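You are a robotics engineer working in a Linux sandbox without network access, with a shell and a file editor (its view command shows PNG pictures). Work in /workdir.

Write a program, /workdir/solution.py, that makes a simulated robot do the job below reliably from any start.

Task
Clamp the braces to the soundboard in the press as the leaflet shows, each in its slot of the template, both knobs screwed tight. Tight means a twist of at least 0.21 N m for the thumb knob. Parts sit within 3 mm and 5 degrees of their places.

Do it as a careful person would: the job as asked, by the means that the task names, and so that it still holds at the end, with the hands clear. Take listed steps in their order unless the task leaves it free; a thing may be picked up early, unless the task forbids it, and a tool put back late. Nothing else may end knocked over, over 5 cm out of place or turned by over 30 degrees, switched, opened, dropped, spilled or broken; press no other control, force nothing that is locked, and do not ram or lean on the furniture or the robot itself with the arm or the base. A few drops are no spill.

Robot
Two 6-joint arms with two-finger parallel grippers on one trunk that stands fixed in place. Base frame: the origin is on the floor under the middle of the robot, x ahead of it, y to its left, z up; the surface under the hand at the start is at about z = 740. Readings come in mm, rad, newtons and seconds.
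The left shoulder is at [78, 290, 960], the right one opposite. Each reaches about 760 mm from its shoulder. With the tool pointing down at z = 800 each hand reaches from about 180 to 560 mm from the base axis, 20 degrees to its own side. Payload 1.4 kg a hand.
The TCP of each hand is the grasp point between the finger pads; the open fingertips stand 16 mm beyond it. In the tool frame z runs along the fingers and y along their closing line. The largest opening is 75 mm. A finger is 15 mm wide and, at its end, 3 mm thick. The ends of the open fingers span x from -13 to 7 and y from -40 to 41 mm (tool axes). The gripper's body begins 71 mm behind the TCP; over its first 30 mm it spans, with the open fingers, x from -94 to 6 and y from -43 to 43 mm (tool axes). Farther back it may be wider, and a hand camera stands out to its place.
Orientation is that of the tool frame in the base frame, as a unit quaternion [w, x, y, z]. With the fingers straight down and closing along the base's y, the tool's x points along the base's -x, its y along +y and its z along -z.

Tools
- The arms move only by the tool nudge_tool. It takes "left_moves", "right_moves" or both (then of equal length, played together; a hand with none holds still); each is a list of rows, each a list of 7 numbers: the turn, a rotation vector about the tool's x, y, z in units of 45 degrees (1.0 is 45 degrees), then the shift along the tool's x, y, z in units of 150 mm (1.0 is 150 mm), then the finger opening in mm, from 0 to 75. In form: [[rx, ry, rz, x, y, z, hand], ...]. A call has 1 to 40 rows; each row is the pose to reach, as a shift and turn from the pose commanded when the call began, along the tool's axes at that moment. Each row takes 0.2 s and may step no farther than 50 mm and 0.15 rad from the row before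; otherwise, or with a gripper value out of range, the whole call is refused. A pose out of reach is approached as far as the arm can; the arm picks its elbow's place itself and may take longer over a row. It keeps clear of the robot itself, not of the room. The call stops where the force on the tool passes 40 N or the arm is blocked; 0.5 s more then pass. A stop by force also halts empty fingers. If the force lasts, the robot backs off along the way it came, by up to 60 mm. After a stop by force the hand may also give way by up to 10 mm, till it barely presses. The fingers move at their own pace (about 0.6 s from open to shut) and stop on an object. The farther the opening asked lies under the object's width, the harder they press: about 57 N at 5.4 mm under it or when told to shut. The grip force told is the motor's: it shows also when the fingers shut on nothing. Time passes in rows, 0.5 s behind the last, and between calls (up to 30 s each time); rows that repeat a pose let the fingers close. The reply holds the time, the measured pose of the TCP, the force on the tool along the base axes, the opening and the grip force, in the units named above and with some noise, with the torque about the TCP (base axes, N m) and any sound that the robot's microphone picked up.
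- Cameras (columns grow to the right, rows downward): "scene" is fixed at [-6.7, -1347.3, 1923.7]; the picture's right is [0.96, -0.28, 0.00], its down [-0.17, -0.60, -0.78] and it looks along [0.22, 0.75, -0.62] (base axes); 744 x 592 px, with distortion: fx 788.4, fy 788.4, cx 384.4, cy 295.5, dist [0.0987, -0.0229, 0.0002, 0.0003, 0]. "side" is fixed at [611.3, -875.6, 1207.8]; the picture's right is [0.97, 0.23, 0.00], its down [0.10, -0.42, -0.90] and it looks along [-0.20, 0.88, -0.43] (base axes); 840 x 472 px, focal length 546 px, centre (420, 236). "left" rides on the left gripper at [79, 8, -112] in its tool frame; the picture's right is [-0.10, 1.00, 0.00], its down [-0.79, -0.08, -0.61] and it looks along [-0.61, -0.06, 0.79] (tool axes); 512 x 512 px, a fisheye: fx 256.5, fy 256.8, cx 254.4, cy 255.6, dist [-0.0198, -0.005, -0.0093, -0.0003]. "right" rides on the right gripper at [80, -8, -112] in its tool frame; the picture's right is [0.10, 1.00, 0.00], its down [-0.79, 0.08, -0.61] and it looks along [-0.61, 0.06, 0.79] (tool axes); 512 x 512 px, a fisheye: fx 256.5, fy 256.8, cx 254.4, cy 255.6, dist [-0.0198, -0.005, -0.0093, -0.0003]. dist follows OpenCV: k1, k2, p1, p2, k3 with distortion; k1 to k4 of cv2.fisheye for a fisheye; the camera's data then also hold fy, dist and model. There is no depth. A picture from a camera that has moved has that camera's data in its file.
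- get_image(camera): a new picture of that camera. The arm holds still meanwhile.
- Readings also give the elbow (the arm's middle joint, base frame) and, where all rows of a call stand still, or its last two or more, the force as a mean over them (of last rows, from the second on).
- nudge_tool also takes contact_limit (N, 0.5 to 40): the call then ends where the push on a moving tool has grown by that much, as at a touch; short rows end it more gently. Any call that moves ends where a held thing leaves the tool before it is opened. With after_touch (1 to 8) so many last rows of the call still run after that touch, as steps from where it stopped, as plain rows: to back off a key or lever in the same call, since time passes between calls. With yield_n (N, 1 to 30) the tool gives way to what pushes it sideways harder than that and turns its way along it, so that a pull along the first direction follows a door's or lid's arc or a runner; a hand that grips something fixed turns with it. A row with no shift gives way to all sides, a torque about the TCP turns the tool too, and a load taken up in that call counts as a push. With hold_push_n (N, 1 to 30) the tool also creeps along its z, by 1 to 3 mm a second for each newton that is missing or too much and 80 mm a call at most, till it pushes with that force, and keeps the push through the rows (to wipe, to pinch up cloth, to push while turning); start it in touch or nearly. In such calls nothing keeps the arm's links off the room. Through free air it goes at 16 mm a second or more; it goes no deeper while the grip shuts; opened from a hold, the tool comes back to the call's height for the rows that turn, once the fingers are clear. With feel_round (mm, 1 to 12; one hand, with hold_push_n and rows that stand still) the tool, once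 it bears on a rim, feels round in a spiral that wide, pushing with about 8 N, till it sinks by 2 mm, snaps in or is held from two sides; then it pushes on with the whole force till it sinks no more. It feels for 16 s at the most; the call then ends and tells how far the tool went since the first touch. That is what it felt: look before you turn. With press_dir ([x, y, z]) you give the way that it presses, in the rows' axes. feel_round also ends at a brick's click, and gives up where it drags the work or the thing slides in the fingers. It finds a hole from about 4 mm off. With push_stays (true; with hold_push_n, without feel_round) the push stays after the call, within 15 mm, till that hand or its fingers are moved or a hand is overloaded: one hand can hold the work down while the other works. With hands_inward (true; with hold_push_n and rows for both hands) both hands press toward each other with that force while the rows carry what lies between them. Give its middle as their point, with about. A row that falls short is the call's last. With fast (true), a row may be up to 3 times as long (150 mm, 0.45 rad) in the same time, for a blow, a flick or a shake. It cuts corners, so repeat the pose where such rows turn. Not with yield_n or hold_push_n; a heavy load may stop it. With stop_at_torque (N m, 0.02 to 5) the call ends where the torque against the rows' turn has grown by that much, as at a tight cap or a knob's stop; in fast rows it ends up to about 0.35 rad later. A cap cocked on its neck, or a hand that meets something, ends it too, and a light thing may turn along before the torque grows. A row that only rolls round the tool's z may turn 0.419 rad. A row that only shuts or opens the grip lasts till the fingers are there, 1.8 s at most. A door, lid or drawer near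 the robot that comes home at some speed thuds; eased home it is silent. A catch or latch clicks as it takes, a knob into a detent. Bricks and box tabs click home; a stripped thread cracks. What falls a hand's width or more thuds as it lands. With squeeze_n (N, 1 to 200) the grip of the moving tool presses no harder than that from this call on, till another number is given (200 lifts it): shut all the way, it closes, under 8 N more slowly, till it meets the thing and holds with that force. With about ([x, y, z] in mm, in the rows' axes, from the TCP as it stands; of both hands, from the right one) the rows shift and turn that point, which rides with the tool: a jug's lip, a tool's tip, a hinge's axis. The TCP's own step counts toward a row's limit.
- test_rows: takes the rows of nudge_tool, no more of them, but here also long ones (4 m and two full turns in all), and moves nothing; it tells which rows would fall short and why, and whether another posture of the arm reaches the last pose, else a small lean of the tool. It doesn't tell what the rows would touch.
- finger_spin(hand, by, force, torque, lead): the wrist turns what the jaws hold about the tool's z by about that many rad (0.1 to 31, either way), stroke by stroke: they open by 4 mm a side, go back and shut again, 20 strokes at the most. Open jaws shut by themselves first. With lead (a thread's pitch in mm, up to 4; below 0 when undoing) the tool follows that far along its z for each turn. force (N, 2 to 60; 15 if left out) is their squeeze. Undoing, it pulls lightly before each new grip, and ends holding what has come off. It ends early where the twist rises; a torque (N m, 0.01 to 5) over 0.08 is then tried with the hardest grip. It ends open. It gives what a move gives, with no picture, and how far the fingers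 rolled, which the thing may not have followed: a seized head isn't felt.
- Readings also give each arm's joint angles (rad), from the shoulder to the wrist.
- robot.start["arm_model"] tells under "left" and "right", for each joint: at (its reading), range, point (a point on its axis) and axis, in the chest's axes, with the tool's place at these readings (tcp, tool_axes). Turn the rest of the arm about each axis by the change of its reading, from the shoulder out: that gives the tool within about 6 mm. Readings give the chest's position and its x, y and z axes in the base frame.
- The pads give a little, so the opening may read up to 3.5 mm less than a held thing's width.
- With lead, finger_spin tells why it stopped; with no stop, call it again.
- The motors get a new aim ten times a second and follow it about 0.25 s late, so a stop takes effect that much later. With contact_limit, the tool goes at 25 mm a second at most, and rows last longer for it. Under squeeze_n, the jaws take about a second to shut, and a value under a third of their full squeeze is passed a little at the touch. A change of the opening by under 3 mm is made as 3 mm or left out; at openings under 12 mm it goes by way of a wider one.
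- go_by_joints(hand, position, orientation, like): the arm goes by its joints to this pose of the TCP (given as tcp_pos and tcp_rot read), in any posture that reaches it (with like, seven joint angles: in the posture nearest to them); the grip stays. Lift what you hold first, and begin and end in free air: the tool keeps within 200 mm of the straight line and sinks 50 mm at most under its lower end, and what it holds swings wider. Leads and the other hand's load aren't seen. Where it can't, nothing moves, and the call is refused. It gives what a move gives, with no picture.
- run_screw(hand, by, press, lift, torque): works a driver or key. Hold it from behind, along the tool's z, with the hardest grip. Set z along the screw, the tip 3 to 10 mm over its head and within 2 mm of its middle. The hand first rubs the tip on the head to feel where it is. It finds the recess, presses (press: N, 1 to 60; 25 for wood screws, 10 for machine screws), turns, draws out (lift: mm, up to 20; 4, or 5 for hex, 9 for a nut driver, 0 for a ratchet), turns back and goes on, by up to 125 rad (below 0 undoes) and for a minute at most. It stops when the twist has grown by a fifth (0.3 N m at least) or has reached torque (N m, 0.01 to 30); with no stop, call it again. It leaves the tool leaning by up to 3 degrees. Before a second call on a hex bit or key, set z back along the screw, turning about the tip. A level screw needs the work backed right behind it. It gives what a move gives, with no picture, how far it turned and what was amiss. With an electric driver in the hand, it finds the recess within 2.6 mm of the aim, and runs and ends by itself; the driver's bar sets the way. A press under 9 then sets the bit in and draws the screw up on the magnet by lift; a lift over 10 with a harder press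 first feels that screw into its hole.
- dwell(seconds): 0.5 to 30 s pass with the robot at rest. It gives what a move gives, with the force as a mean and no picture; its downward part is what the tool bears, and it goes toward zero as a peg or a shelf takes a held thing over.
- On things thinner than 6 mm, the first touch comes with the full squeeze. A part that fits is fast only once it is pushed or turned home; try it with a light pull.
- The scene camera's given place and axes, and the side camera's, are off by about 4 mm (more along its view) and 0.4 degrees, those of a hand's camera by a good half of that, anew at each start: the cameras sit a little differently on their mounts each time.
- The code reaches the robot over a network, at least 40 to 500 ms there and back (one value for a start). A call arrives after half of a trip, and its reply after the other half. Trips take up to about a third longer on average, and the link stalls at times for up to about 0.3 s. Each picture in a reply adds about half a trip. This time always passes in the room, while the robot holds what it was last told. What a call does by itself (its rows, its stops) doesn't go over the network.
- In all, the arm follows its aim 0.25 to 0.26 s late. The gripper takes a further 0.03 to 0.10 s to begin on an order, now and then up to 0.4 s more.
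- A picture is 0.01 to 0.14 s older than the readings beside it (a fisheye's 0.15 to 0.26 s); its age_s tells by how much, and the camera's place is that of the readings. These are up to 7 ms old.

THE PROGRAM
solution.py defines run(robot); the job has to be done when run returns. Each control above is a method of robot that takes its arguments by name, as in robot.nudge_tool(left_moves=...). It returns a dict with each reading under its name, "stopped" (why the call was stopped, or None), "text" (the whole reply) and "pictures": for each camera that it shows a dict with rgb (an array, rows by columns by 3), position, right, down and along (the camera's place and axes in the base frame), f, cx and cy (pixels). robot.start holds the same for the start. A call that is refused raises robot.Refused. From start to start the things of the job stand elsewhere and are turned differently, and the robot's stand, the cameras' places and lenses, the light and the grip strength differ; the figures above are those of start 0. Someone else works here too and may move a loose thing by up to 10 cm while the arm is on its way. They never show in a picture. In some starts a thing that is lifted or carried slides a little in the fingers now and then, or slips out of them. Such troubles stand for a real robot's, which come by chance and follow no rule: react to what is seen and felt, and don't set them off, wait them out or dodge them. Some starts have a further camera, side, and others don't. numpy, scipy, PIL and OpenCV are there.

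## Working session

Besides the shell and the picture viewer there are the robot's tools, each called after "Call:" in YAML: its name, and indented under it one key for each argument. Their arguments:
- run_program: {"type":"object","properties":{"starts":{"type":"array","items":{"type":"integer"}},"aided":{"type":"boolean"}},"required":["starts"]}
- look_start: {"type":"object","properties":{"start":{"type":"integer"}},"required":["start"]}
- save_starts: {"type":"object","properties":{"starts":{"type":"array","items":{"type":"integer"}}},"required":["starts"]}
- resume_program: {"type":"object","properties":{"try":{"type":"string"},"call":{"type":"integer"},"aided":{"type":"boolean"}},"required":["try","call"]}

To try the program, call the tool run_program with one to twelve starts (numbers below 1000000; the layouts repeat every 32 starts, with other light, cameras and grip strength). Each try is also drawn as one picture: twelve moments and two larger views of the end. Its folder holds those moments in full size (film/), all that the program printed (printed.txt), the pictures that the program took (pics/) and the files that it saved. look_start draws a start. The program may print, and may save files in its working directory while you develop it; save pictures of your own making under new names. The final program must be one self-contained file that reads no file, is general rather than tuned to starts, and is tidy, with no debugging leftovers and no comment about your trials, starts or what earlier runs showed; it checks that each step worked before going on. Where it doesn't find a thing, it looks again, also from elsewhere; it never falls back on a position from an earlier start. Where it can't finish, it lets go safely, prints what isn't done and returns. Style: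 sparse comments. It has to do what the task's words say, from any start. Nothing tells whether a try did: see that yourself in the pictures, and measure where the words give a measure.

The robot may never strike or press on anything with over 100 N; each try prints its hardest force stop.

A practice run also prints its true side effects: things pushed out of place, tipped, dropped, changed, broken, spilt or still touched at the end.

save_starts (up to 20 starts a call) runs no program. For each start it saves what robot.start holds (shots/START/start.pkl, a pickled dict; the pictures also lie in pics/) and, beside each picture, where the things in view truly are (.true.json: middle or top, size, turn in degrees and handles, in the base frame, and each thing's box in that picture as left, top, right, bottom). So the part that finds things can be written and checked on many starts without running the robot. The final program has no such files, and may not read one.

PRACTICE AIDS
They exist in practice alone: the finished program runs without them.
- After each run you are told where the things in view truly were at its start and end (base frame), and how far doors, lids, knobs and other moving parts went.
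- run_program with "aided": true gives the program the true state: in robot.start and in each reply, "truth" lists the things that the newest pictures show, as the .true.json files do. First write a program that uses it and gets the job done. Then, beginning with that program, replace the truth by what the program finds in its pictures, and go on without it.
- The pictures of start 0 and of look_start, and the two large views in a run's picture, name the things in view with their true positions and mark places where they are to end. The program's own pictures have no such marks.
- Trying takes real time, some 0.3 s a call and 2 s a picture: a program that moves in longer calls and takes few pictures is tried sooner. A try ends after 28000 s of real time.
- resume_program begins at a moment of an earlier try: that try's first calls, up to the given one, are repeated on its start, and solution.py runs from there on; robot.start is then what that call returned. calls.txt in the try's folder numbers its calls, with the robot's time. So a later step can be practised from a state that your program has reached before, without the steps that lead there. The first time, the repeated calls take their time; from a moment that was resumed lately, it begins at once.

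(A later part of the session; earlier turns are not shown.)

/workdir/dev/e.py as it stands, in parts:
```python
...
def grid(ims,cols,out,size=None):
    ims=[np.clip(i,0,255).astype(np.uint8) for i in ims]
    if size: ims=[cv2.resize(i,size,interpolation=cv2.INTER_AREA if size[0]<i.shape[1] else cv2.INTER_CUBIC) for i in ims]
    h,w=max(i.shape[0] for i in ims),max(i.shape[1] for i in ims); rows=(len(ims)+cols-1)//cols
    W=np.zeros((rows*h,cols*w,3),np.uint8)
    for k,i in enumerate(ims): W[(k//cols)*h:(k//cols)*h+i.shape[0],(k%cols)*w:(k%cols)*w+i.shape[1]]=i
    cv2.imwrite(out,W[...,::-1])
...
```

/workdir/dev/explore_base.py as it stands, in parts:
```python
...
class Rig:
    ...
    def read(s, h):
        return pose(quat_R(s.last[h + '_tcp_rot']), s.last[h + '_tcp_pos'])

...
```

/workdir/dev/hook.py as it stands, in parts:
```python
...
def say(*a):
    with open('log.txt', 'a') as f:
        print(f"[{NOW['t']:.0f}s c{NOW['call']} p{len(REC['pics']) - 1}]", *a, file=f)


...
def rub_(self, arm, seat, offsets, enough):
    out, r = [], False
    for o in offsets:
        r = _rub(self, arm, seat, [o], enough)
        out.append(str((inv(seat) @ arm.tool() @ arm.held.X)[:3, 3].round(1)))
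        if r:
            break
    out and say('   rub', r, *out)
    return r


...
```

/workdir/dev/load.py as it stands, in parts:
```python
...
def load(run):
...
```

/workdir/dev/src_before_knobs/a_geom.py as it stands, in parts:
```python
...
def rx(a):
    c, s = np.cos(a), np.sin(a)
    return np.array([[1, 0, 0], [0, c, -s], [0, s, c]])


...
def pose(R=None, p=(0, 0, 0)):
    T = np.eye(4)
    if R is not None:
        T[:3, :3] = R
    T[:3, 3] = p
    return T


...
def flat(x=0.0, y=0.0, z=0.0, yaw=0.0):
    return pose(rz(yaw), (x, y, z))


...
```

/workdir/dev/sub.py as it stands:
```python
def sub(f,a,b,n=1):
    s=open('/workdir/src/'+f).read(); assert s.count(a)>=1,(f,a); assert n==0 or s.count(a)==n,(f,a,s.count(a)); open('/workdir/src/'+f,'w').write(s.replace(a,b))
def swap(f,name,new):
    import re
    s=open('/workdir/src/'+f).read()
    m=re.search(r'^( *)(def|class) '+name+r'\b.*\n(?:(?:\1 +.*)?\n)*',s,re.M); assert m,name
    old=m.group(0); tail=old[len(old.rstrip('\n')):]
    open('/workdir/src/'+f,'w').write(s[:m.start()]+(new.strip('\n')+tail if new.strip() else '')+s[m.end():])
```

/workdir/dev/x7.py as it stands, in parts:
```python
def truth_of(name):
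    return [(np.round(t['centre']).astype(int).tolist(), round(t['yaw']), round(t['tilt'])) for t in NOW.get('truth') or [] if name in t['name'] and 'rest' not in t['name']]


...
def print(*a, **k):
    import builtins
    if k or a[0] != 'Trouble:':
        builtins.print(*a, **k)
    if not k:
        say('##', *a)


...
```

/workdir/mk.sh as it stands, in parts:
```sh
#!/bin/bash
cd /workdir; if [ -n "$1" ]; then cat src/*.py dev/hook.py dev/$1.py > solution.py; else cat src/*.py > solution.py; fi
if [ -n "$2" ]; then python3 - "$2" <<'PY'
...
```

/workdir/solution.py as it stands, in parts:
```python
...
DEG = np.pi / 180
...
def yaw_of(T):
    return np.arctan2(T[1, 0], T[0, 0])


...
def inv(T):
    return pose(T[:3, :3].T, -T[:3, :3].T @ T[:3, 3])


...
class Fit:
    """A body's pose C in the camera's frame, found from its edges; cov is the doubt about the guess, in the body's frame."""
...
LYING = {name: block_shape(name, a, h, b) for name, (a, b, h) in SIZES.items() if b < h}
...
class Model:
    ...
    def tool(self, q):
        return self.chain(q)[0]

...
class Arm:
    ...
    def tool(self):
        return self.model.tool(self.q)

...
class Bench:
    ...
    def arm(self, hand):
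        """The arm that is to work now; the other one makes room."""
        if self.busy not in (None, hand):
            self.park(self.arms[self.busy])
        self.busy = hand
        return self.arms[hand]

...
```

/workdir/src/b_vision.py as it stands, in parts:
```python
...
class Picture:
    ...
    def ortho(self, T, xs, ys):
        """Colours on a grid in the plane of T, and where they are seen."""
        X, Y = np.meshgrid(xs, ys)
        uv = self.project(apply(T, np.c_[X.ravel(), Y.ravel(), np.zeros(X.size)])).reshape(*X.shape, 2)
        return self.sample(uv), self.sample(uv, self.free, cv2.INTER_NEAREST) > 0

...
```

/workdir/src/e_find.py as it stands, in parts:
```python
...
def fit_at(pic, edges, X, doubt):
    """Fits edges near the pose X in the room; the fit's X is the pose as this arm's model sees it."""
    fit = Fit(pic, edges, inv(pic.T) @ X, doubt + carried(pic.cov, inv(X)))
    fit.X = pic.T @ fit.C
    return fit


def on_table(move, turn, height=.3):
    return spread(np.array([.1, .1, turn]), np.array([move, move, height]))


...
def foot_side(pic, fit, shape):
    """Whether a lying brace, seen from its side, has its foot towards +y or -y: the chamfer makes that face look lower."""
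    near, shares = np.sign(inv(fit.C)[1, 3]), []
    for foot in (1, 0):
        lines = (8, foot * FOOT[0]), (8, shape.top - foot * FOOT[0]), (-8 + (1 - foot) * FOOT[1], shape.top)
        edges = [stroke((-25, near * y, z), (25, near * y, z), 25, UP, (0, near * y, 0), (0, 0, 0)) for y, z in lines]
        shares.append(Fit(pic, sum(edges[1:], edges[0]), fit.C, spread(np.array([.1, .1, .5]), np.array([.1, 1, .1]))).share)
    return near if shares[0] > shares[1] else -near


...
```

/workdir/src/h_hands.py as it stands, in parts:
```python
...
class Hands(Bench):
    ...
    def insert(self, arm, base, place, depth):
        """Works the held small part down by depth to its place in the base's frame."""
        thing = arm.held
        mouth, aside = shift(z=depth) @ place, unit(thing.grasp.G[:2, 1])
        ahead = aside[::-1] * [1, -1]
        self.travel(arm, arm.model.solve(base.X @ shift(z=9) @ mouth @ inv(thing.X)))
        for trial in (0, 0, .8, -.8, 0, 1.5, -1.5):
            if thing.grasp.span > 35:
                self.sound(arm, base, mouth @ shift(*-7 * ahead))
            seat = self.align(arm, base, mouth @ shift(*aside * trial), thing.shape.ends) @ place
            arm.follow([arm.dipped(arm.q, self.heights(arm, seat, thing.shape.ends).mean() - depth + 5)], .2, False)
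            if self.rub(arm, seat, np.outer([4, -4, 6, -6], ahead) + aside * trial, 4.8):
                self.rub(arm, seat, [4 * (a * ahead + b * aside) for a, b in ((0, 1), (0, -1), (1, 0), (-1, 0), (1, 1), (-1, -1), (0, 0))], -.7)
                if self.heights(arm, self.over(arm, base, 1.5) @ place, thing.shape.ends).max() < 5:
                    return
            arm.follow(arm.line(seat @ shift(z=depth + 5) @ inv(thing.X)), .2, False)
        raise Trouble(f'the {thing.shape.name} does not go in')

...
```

View /workdir/v1.png

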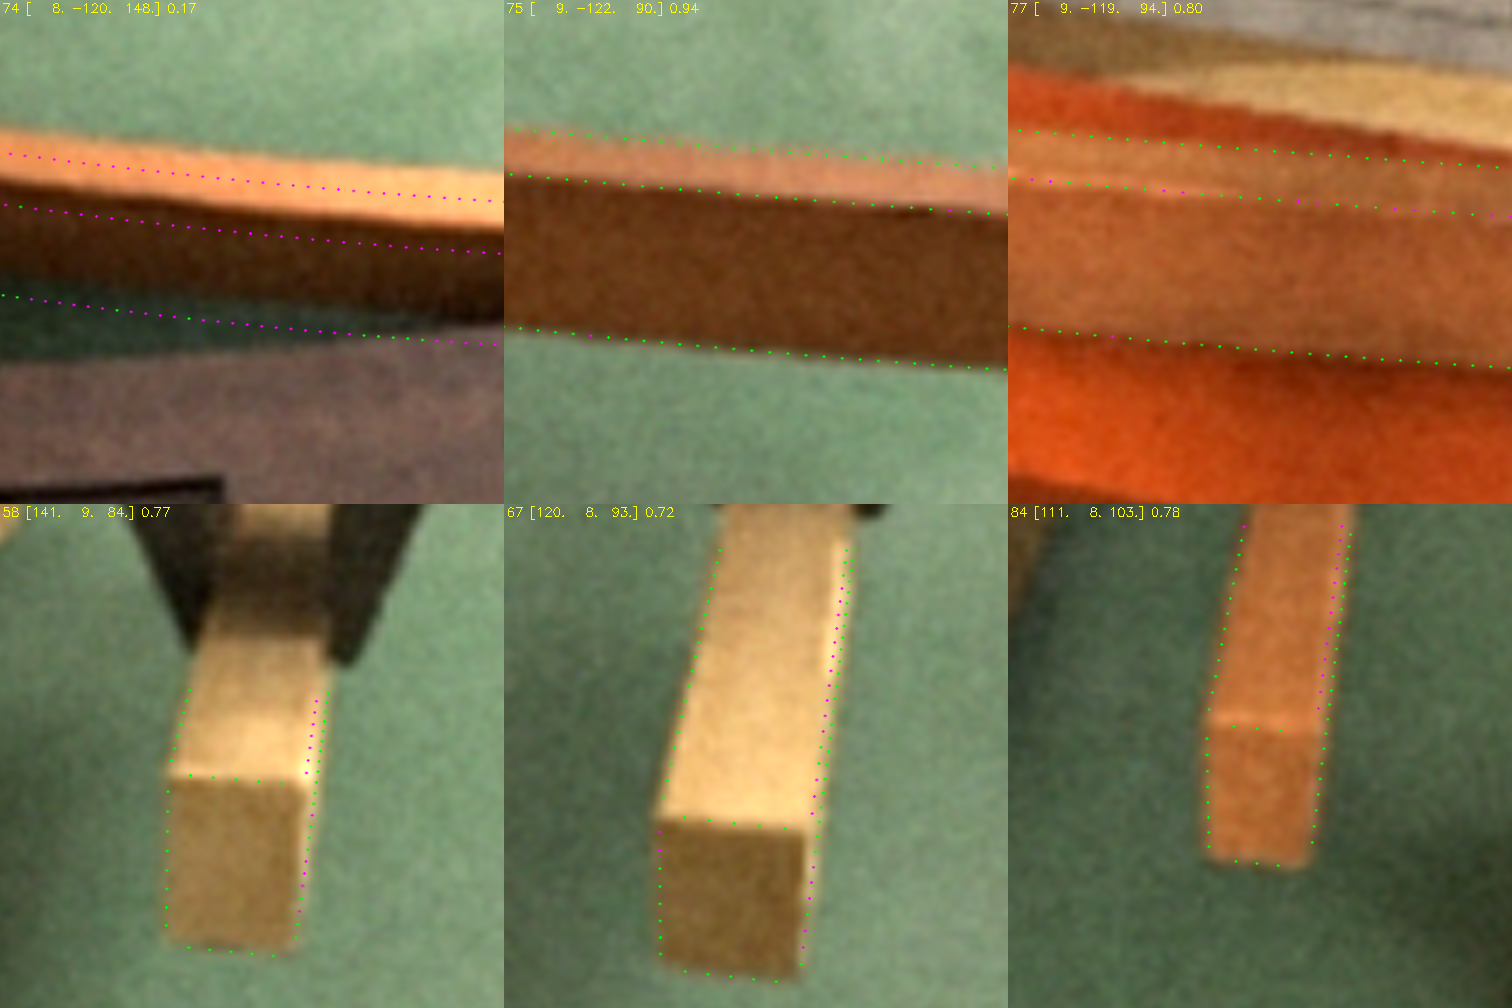

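```bash
cd /workdir && python3 - <<'E'
exec(open('dev/sub.py').read())
sub('h_hands.py',"np.outer([4, -4, 6, -6], ahead)","np.outer([-5, 4, -8, 7], ahead)")
sub('e_find.py',"(0, near * y, 0), (0, 0, 0)) for y, z in lines]","(0, near * y, 0), (.8, -.3, 0)) for y, z in lines]")
s=open('dev/hook.py').read()
s=s.replace("    out, r = [], False\n","    out, r = [str((inv(seat) @ arm.tool() @ arm.held.X)[:3, 3].round(1)) + ':'] * bool(len(offsets)), False\n")
open('dev/hook.py','w').write(s)
E
cat >> dev/x7.py <<'E'
_foot = foot_side


def foot_side(pic, fit, shape):
    r = _foot(pic, fit, shape)
    say('   foot', r, 'eye', inv(fit.C)[:3, 3], [round(f['share'], 2) for f in pic.rec['fits']], round(yaw_of(fit.X) / DEG), [t for t in truth_of(shape.name) if t[2] > 45])
    return r
E
cat > /tmp/a.py <<'E'
exec(open('/workdir/dev/load.py').read())
L=LYING['fan brace']
_F=Fit.__init__
def F(self,*a):
    _F(self,*a); print(round(self.share,2),end=' ')
Fit.__init__=F
R,get=load('028_start24'); C=pickle.load(open('runs/028_start24/C.pkl','rb')); n=len(R['pics'])
for k,c in list(enumerate(C))[3:]:
    pic=get(n-6+k); f=fit_at(pic,L.edges,pic.T@c,on_table(3,1,.3)); print(foot_side(pic,f,L))
R,get=load('026_start24')
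pic=get(93); f=fit_at(pic,L.edges,pic.T@pic.meta['fits'][0]['guess'],on_table(1.5,1,.3)); print(foot_side(pic,f,L))
E
python3 /tmp/a.py; ./mk.sh x7 026_start24/ck_8.pkl; echo "LAST = 11" >> solution.py
```

```text
0.96 0.84 0.85 1.0
0.68 0.79 0.88 1.0
0.71 0.65 0.55 -1.0
0.61 0.67 0.35 -1.0
resume at call 323
1982 solution.py
```

Call:
resume_program:
  try: "026_start24"
  call: 323
  aided: true

```text
start 24: the program ran to its end; ended at 965 s after 220 calls; force stops 0; side effects: none; picture: runs/029_start24/film.png
truly, at the start (base frame, mm): spruce soundboard middle [462.0, 227.0, 765.0], turned 173.0 degrees; orange template middle [450.0, -332.0, 767.0], turned -172.0 degrees; cross brace middle [391.0, -580.0, 748.0], turned -98.0 degrees; cross brace middle [323.0, -564.0, 748.0], turned -77.0 degrees; tail block middle [527.0, -567.0, 748.0], turned 69.0 degrees; fan brace middle [532.0, -254.0, 748.0], turned 4.0 degrees; fan brace middle [425.0, -506.0, 748.0], turned -13.0 degrees; fan brace middle [602.0, -517.0, 743.0], turned 160.0 degrees; clear caul middle [363.0, -71.0, 757.0], turned -93.0 degrees; thumb knob middle [353.0, 389.0, 748.0], turned 43.0 degrees; thumb knob middle [605.0, 424.0, 748.0], turned 150.0 degrees; template rest middle [435.0, -334.0, 752.0], turned -82.0 degrees; soundboard rest middle [447.0, 229.0, 752.0], turned -97.0 degrees; brace holder middle [454.0, -452.0, 743.0], turned -90.0 degrees; press base middle [535.0, -60.0, 774.0], turned -90.0 degrees
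truly, at the end (base frame, mm): spruce soundboard middle [535.0, -60.0, 765.0], turned -90.0 degrees; orange template middle [535.0, -61.0, 770.0], turned -90.0 degrees; cross brace middle [535.0, -51.0, 774.0], turned 0.0 degrees; cross brace middle [534.0, 28.0, 774.0], turned 0.0 degrees; tail block middle [536.0, -161.0, 774.0], turned -180.0 degrees; fan brace middle [535.0, -106.0, 774.0], turned 90.0 degrees; fan brace middle [569.0, -105.0, 774.0], turned 97.0 degrees; fan brace middle [501.0, -106.0, 774.0], turned 83.0 degrees; clear caul middle [535.0, -61.0, 799.0], turned -90.0 degrees; thumb knob middle [353.0, 389.0, 748.0], turned 43.0 degrees; thumb knob middle [605.0, 424.0, 748.0], turned 150.0 degrees; brace holder middle [454.0, -452.0, 743.0], turned -90.0 degrees; template rest middle [435.0, -334.0, 752.0], turned -82.0 degrees; soundboard rest middle [447.0, 229.0, 752.0], turned -97.0 degrees
left: [] real 383
```

```bash
cd /workdir && grep -E "took|sound |stood|put|proud|##|done|foot|rub|Error" runs/029_start24/log.txt | cut -c1-210
```

```text
[568s c335 p2] took @582,-518 lean 0 fan brace right tilt 30 [10.    0.    5.73] span 16.0 width 14.9 calls 10
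[581s c342 p2] put [   0.      0.      3.14  324.   -536.    740.  ]
[596s c351 p4] took @327,-526 lean 0 fan brace right tilt 45 [0.   0.   6.45] span 68.0 width 67.0 calls 9
[596s c351 p4]    foot -1.0 eye [  13.51 -138.99  113.74] [0.57, 0.67, 0.33] 180 [([332, -531, 771], 179, 90)]
[608s c358 p4] put [   0.      0.      3.14  324.   -536.    740.  ]
[624s c366 p6] took @326,-537 lean 0 fan brace right tilt 5 [0.   0.   3.93] span 16.0 width 14.9 calls 8
[638s c373 p6] put [   0.      0.      2.09  420.   -248.    740.  ]
[655s c383 p8] took @415,-254 lean 0 fan brace right tilt 45 [0.   0.   6.45] span 68.0 width 67.0 calls 10
[670s c389 p8] put [   1.34    0.      0.    356.   -276.59  747.81]
[674s c391 p9] stood 16 [([536, -105, 774], 90, 0), ([570, -104, 774], 97, 0), ([363, -280, 748], 0, 0)]
[690s c403 p11] took @355,-283 lean 0 fan brace right tilt 15 [ 0.    0.   11.73] span 7.0 width 5.9 calls 12
[706s c414 p15]    rub True [ 1.2 -1.7  1.2]: [ 1.2 -1.7  1.2]
[712s c416 p15]    rub True [ 1.2 -1.7  1.2]: [-0.3 -1.4 -0.6] [ 1.4 -0.1 -1.2]
[719s c422 p17] proud fan brace [-0.9  -0.72] [0.87, 0.83, 0.76, 0.65, 0.59] [([535, -106, 774], 90, 0), ([569, -105, 774], 97, 0), ([501, -106, 774], 83, 0)]
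[719s c422 p17] done fan brace 3 real 117
[737s c433 p20] took @517,-572 lean 0 tail block right tilt 25 [ 0.    0.   12.43] span 40.0 width 38.8 calls 9
[751s c440 p22]    sound [-0.06 -0.02  0.4 ]
[769s c454 p25]    rub True [ 1.1 -1.   1.8]: [ 1.1 -1.   1.8]
[795s c461 p25]    rub False [ 1.1 -1.   1.8]: [-0.  -1.8  0.2] [-0.7 -0.1 -0. ] [-0.2 -2.7  0. ] [-1.6  0.3 -0. ] [-0.4 -3.   0.5] [-1.8  0.1  0.2] [-1.  -2.4  0.2]
[801s c467 p27] proud tail block [ 0.04 -0.38] [0.92, 0.82, 0.25, 0.68, 0.39] [([536, -161, 774], -180, 0)]
[801s c467 p27] done tail block 1 real 212
[811s c474 p29] took @360,-79 lean 0 caul right tilt 35 [ 0.    0.   18.51] span 22 width 21.7 calls 7
[840s c492 p33]    rub False [ 1.9 -0.9 -1.1]: [ 2.5 -0.9 -0.9] [-1.  -3.5  0.6]
[954s c539 p50] proud caul [1.12 1.67] [0.98, 0.75, 0.65, 0.66, 0.54] [([535, -61, 799], -90, 0)]
[954s c539 p50] done the caul real 379
[965s c543 p50] ## left: [] real 383
```

```bash
cd /workdir && cat > /tmp/a.py <<'E'
exec(open('/workdir/dev/load.py').read())
L=LYING['fan brace']
def prof(pic,X):
    eye=(inv(X)@pic.T)[:3,3]; near=np.sign(eye[1]); e=np.arctan2(eye[2]-7,abs(eye[1])-8)
    ys=np.arange(-10,15,.25)
    img,_=pic.ortho(X@flat(0,near*8,7,(near>0)*np.pi)@pose(rx(np.pi/2-e)),np.arange(-25,25.),ys)
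    v=img.mean(1); d=np.linalg.norm(np.diff(v,axis=0),axis=1)
    pk=[i for i in range(1,len(d)-1) if d[i]>d[i-1] and d[i]>=d[i+1] and d[i]>2.5]
    print(round(e/DEG),'foot: dark %.1f bright %.1f; top: dark %.1f bright %.1f'%(5*np.cos(e),16*np.sin(e)+np.cos(e),7*np.cos(e),14.5*np.sin(e)),[(float(ys[i]+.125),int(d[i])) for i in pk])
    return np.repeat(np.repeat(v[::-1,None],60,1),4,0)*1.5
out=[]
R,get=load('028_start24'); C=pickle.load(open('runs/028_start24/C.pkl','rb')); n=len(R['pics'])
for k,c in list(enumerate(C))[3:5]:
    pic=get(n-6+k); out.append(prof(pic,fit_at(pic,L.edges,pic.T@c,on_table(3,1,.3)).X))
for run,i in (('026_start24',93),('029_start24',3),('029_start24',7)):
    R,get=load(run); pic=get(i); out.append(prof(pic,pic.T@pic.meta['fits'][0]['C']))
grid(out,5,'v1.png')
E
python3 /tmp/a.py;  awk '/took.*caul/,/done the caul/' runs/029_start24/log.txt | grep -E "keys|rub|mend" | cut -c1-130
```

```text
32 foot: dark 4.2 bright 9.3; top: dark 5.9 bright 7.7 [(-8.125, 3), (-7.375, 4), (-5.375, 7), (-1.375, 31), (0.125, 10), (1.375, 4), (7.125, 24)]
59 foot: dark 2.5 bright 14.3; top: dark 3.6 bright 12.5 [(-4.875, 3), (-3.125, 8), (-0.875, 29), (0.875, 8), (12.375, 22)]
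39 foot: dark 3.9 bright 10.8; top: dark 5.5 bright 9.1 [(-8.375, 5), (-4.875, 6), (-1.375, 22), (0.375, 8), (2.125, 2), (8.875, 12)]
39 foot: dark 3.9 bright 10.9; top: dark 5.4 bright 9.2 [(-8.375, 4), (-7.875, 5), (-4.875, 5), (-1.125, 21), (0.625, 7), (9.125, 12)]
39 foot: dark 3.9 bright 10.8; top: dark 5.5 bright 9.1 [(-4.625, 6), (-0.125, 14), (1.375, 3), (9.125, 17)]
[821s c480 p30]    mend 4 [ 0.55 -0.3  -0.15  0.    0.    0.  ]
[830s c487 p31]    mend 6 [-0.59  0.09  0.25  0.    0.    0.  ]
[830s c488 p32]    keys [ 0.94 -1.49  4.38  0.94 -1.6   4.47] shares [0.84, 0.99]
[832s c490 p33]    keys [ 1.91 -1.04 -1.06  1.91 -0.72 -1.06] shares [0.71, 0.71, 0.98]
[840s c492 p33]    rub False [ 1.9 -0.9 -1.1]: [ 2.5 -0.9 -0.9] [-1.  -3.5  0.6]
[840s c493 p34]    keys [-0.08 -3.01  0.22 -0.08 -3.34 -1.49] shares [0.68, 0.67, 0.97]
[853s c501 p35]    mend 6 [-0.33  0.71 -0.08  0.   -0.24  0.  ]
[855s c503 p36]    mend 1 [ 0.29 -0.31 -0.22  0.15 -0.16  0.24]
[865s c510 p37]    mend 6 [ 0.18 -0.71 -0.26 -0.19  0.    0.39]
[865s c511 p38]    keys [ 0.87 -1.33  5.68  0.88 -1.75  4.9 ] shares [0.73, 0.72, 0.98]
[868s c513 p39]    keys [ 0.65  0.61 -3.12  0.65  0.2  -3.53] shares [0.73, 0.73, 0.99]
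[870s c515 p40]    keys [ 2.23  1.32 24.82  2.26 -0.11 21.37] shares [0.6, 0.56, 0.98]
[878s c517 p41]    keys [ 2.14  1.2  22.5   2.17 -0.31 19.06] shares [0.56, 0.54, 0.99]
[886s c519 p42]    keys [ 1.28  1.98 31.82  1.35 -0.26 26.36] shares [0.59, 0.59, 0.99]
[894s c521 p43]    keys [ 2.75  1.97 23.91  2.8  -0.85 19.64] shares [0.59, 0.57, 1.0]
[902s c523 p44]    keys [ 2.55  2.09 23.84  2.58 -0.44 21.16] shares [0.65, 0.51, 1.0]
[910s c525 p45]    keys [ 2.51  1.63 25.01  2.54 -0.49 21.43] shares [0.58, 0.55, 0.99]
[917s c527 p46]    keys [ 2.87  2.05 23.88  2.91 -0.43 20.36] shares [0.61, 0.53, 0.99]
[925s c529 p47]    keys [ 2.24  1.61 23.05  2.25 -0.31 21.4 ] shares [0.63, 0.5, 1.0]
[932s c531 p48]    keys [ 2.58  1.78 23.42  2.6  -0.39 20.85] shares [0.6, 0.51, 1.0]
[941s c533 p49]    keys [ 2.59  1.55 24.06  2.61 -0.38 20.79] shares [0.62, 0.54, 1.0]
```

```bash
cd /workdir; ls; ls src dev; wc -l src/*; cat mk.sh; cat dev/hook.py dev/x7.py
```

```text
__pycache__
dev
mk.sh
old
pics
runs
shots
solution.py
src
start0
t1.py
t2.py
v1.png
dev:
armdata.pkl
d.py
det.py
dett.py
e.py
ex1.py
ex2.py
ex3.py
ex4.py
explore_base.py
hook.py
kin.py
lay.py
load.py
masks75.pkl
mount.pkl
parts_ba.pkl
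pfit.py
plot.py
press_ba.pkl
src_before_knobs
sub.py
tr.sh
vis.py
x1.py
x2.py
x3.py
x4.py
x5.py
x6.py
x7.py
x8.py
x9.py

src:
a_geom.py
b_vision.py
c_shapes.py
d_arm.py
e_find.py
f_bench.py
g_plan.py
h_hands.py
i_job.py
  193 src/a_geom.py
  184 src/b_vision.py
  154 src/c_shapes.py
  250 src/d_arm.py
  155 src/e_find.py
  166 src/f_bench.py
  143 src/g_plan.py
  238 src/h_hands.py
  268 src/i_job.py
 1751 total
#!/bin/bash
cd /workdir; if [ -n "$1" ]; then cat src/*.py dev/hook.py dev/$1.py > solution.py; else cat src/*.py > solution.py; fi
if [ -n "$2" ]; then python3 - "$2" <<'PY'
import sys,zlib,base64,pickle
d=open('runs/'+sys.argv[1],'rb').read(); print('resume at call',pickle.loads(d)[0])
open('solution.py','a').write('\nSTATE = %r\n'%base64.b64encode(zlib.compress(d)))
PY
fi
python3 -m py_compile solution.py && wc -l solution.py


import pickle, time, os, copy, traceback
np.set_printoptions(precision=2, suppress=True, linewidth=170)
REC = {'pics': [], 'calls': [], 'notes': []}
_look, _note = Arm.look, Arm.note
NOW = {'t': 0.0, 'call': 0, 'reply': None}


def say(*a):
    with open('log.txt', 'a') as f:
        print(f"[{NOW['t']:.0f}s c{NOW['call']} p{len(REC['pics']) - 1}]", *a, file=f)


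def look_(self):
    pic = _look(self)
    REC['pics'].append(dict(hand=self.hand, q=pic.q, T=pic.T, cov=pic.cov, width=self.width, mount=self.model.mount, eye=self.model.eye(),
                            f=pic.f, c=pic.c, k=pic.k, t=NOW['t'], call=NOW['call'], fits=[], truth=NOW.get('truth')))
    pic.rec = REC['pics'][-1]
    return pic


def note_(self, reply):
    _note(self, reply)
    NOW['t'], NOW['reply'] = reply['t'], reply
    REC['calls'].append((self.hand, reply['t'], self.q.copy(), getattr(self, 'aim', self.q).copy(), self.width, reply[self.hand + '_force'], reply[self.hand + '_ft_torque'], NOW['call'], self.model.tool(self.q)))
    for line in reply.get('text', '').split('\n'):
        if 'sound' in line or 'heard' in line:
            say(line)


Arm.look, Arm.note = look_, note_
_fit = Fit.__init__


def fit_(self, pic, E, guess, cov, reach=None):
    _fit(self, pic, E, guess, cov, reach)
    if hasattr(pic, 'rec'):
        pic.rec['fits'].append(dict(E=len(E.P), top=round(float(E.P[:, 2].max()), 1), guess=guess, cov=cov, C=self.C, good=self.good, share=self.share))


Fit.__init__ = fit_


class Counted:
    def __init__(self, robot):
        self.robot, self.start, self.Refused = robot, robot.start, robot.Refused

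    def __getattr__(self, name):
        f = getattr(self.robot, name)

        def call(**kw):
            r = f(**kw)
            NOW['call'] += 1
            if 'truth' in r:
                NOW['truth'] = r['truth']
            return r
        return call


def dump():
    pickle.dump(REC, open('rec.pkl', 'wb'))


def freeze(o, memo):
    if isinstance(o, Shape):
        return ('@shape', o.name, o.top)
    if isinstance(o, Counted):
        return ('@robot',)
    if isinstance(o, (list, tuple)):
        return type(o)(freeze(v, memo) for v in o)
    if isinstance(o, dict):
        return {freeze(k, memo): freeze(v, memo) for k, v in o.items()}
    if type(o).__name__ in globals() and hasattr(o, '__dict__'):
        if id(o) in memo:
            return ('@ref', id(o))
        memo.add(id(o))
        return ('@obj', id(o), type(o).__name__, freeze(o.__dict__, memo))
    return o


def thaw(o, memo, robot):
    if isinstance(o, tuple) and o and isinstance(o[0], str) and o[0][:1] == '@':
        if o[0] == '@shape':
            return next(s for s in [v for v in globals().values() if isinstance(v, Shape)] + [*UPRIGHT.values(), *LYING.values()] if (s.name, s.top) == o[1:])
        if o[0] == '@robot':
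            return robot
        if o[0] == '@ref':
            return memo[o[1]]
        memo[o[1]] = new = object.__new__(globals()[o[2]])
        new.__dict__.update(thaw(o[3], memo, robot))
        return new
    if isinstance(o, (list, tuple)):
        return type(o)(thaw(v, memo, robot) for v in o)
    if isinstance(o, dict):
        return {thaw(k, memo, robot): thaw(v, memo, robot) for k, v in o.items()}
    return o


def checkpoint(b, name):
    pickle.dump((NOW['call'], freeze(b, set())), open(f'ck_{name}.pkl', 'wb'))
    pass


def restored(robot, cls):
    robot = Counted(robot)
    if 'STATE' not in globals():
        return cls(robot), True
    import base64, zlib
    NOW['call'], state = pickle.loads(zlib.decompress(base64.b64decode(STATE)))
    b = thaw(state, {}, robot)
    b.__class__ = cls
    return b, False


_send = Arm.send
REC['sends'] = []


def send_(self, aims, pace=1.0, **options):
    before, aim = self.q.copy(), self.aim.copy()
    try:
        return _send(self, aims, pace, **options)
    finally:
        r = NOW['reply']
        REC['sends'].append(dict(hand=self.hand, q0=before, aim0=aim, aims=np.clip(aims, Q_MIN, Q_MAX), q=self.q.copy(), pace=pace, call=NOW['call'], t=NOW['t'],
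                                 held=self.held.shape.name if self.held else None, F=r[self.hand + '_force'], M=r[self.hand + '_ft_torque'], opt=options))


Arm.send = send_


def traced(cls, name, after):
    f = getattr(cls, name)

    def g(self, *a, **k):
        c = NOW['call']
        r = f(self, *a, **k)
        after(self, r, NOW['call'] - c, *a, **k)
        return r
    setattr(cls, name, g)


def _heights(self, r, n, arm, level, keys):
    say('   keys', (apply(inv(level) @ arm.tool() @ arm.held.X, keys) - keys).ravel(), 'shares', [round(f['share'], 2) for f in REC['pics'][-1]['fits']])


traced(Hands, 'heights', _heights)
traced(Arm, 'mend', lambda self, r, n, measure, within, tries: within < .6 and say('   mend', n, measure()[0]))
traced(Hands, 'take', lambda self, r, n, arm, thing, grasp, *a: say('took', f'@{arm.tool()[0, 3]:.0f},{arm.tool()[1, 3]:.0f} lean {np.linalg.norm(rvec(grasp.A[:3, :3] @ grasp.G[:3, :3].T)) / DEG:.0f}', thing.shape.name, arm.hand, 'tilt', grasp.tilt, apply(grasp.G, [2, 0, 14]), 'span', round(grasp.span, 1), 'width', round(arm.width, 1), 'calls', n))

traced(Bench, 'scan', lambda self, r, n, arm, point, *a, **k: say('scan', np.round(point[:2]), [f"{t.shape.name[:4]}{t.shape.top}@{t.X[0, 3]:.0f},{t.X[1, 3]:.0f} {t.trust:.2f}" for t in r]))

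_rub = Hands.rub


def rub_(self, arm, seat, offsets, enough):
    out, r = [str((inv(seat) @ arm.tool() @ arm.held.X)[:3, 3].round(1)) + ':'] * bool(len(offsets)), False
    for o in offsets:
        r = _rub(self, arm, seat, [o], enough)
        out.append(str((inv(seat) @ arm.tool() @ arm.held.X)[:3, 3].round(1)))
        if r:
            break
    out and say('   rub', r, *out)
    return r


Hands.rub = rub_


def truth_of(name):
    return [(np.round(t['centre']).astype(int).tolist(), round(t['yaw']), round(t['tilt'])) for t in NOW.get('truth') or [] if name in t['name'] and 'rest' not in t['name']]


traced(Hands, 'proud', lambda self, r, n, arm, thing, *a: say('proud', thing.shape.name, r, [round(f['share'], 2) for f in REC['pics'][-1]['fits']], [t for t in truth_of(thing.shape.name) if t[0][2] > 758]))
traced(Hands, 'turn_knob', lambda self, r, n, arm, seat, grasp, start, end, step, idle: say('   stroke', arm.hand, grasp.tilt, round(start / DEG), round(end / DEG), f'most {r:.2f} idle {np.median(idle):.2f} calls {n}'))
traced(Job, 'find_again', lambda self, r, n, thing: say('again', thing.shape.name, untwist(thing.X), truth_of(thing.shape.name)))


def print(*a, **k):
    import builtins
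    if k or a[0] != 'Trouble:':
        builtins.print(*a, **k)
    if not k:
        say('##', *a)


def run(robot):
    b, fresh = restored(robot, Job)
    for key, value in dict(scanned=set(), work=None, idle={}, done=0).items():
        b.__dict__.setdefault(key, value)
    for t in b.things:
        t.__dict__.setdefault('origin', t.X)
    b.done = globals().get('FIRST', b.done)
    steps = list(b.steps())[:globals().get('LAST', 99)]
    t0 = time.time()
    try:
        while b.done < len(steps) and b.attempt(*steps[b.done][1:], robot.Refused):
            b.done += 1
            say('done', steps[b.done - 1][0], f'real {time.time() - t0:.0f}')
            checkpoint(b, str(b.done))
        b.attempt(b.withdraw, (), robot.Refused)
        print('left:', [s[0] for s in steps[b.done:]][:1], f'real {time.time() - t0:.0f}')
    except Exception:
        say(traceback.format_exc()[-900:])
        print('crash')
    finally:
        dump()


_sound = Hands.sound


def sound_(self, arm, base, beside):
    before = arm.held.X[:3, 3].copy()
    _sound(self, arm, base, beside)
    say('   sound', arm.held.X[:3, 3] - before)


Hands.sound = sound_
traced(Job, 'stand_up', lambda self, r, n, thing: say('stood', r.shape.top, truth_of(thing.shape.name)))
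traced(Hands, 'put', lambda self, r, n, arm, X: say('put', untwist(X)))
_foot = foot_side


def foot_side(pic, fit, shape):
    r = _foot(pic, fit, shape)
    say('   foot', r, 'eye', inv(fit.C)[:3, 3], [round(f['share'], 2) for f in pic.rec['fits']], round(yaw_of(fit.X) / DEG), [t for t in truth_of(shape.name) if t[2] > 45])
    return r
```

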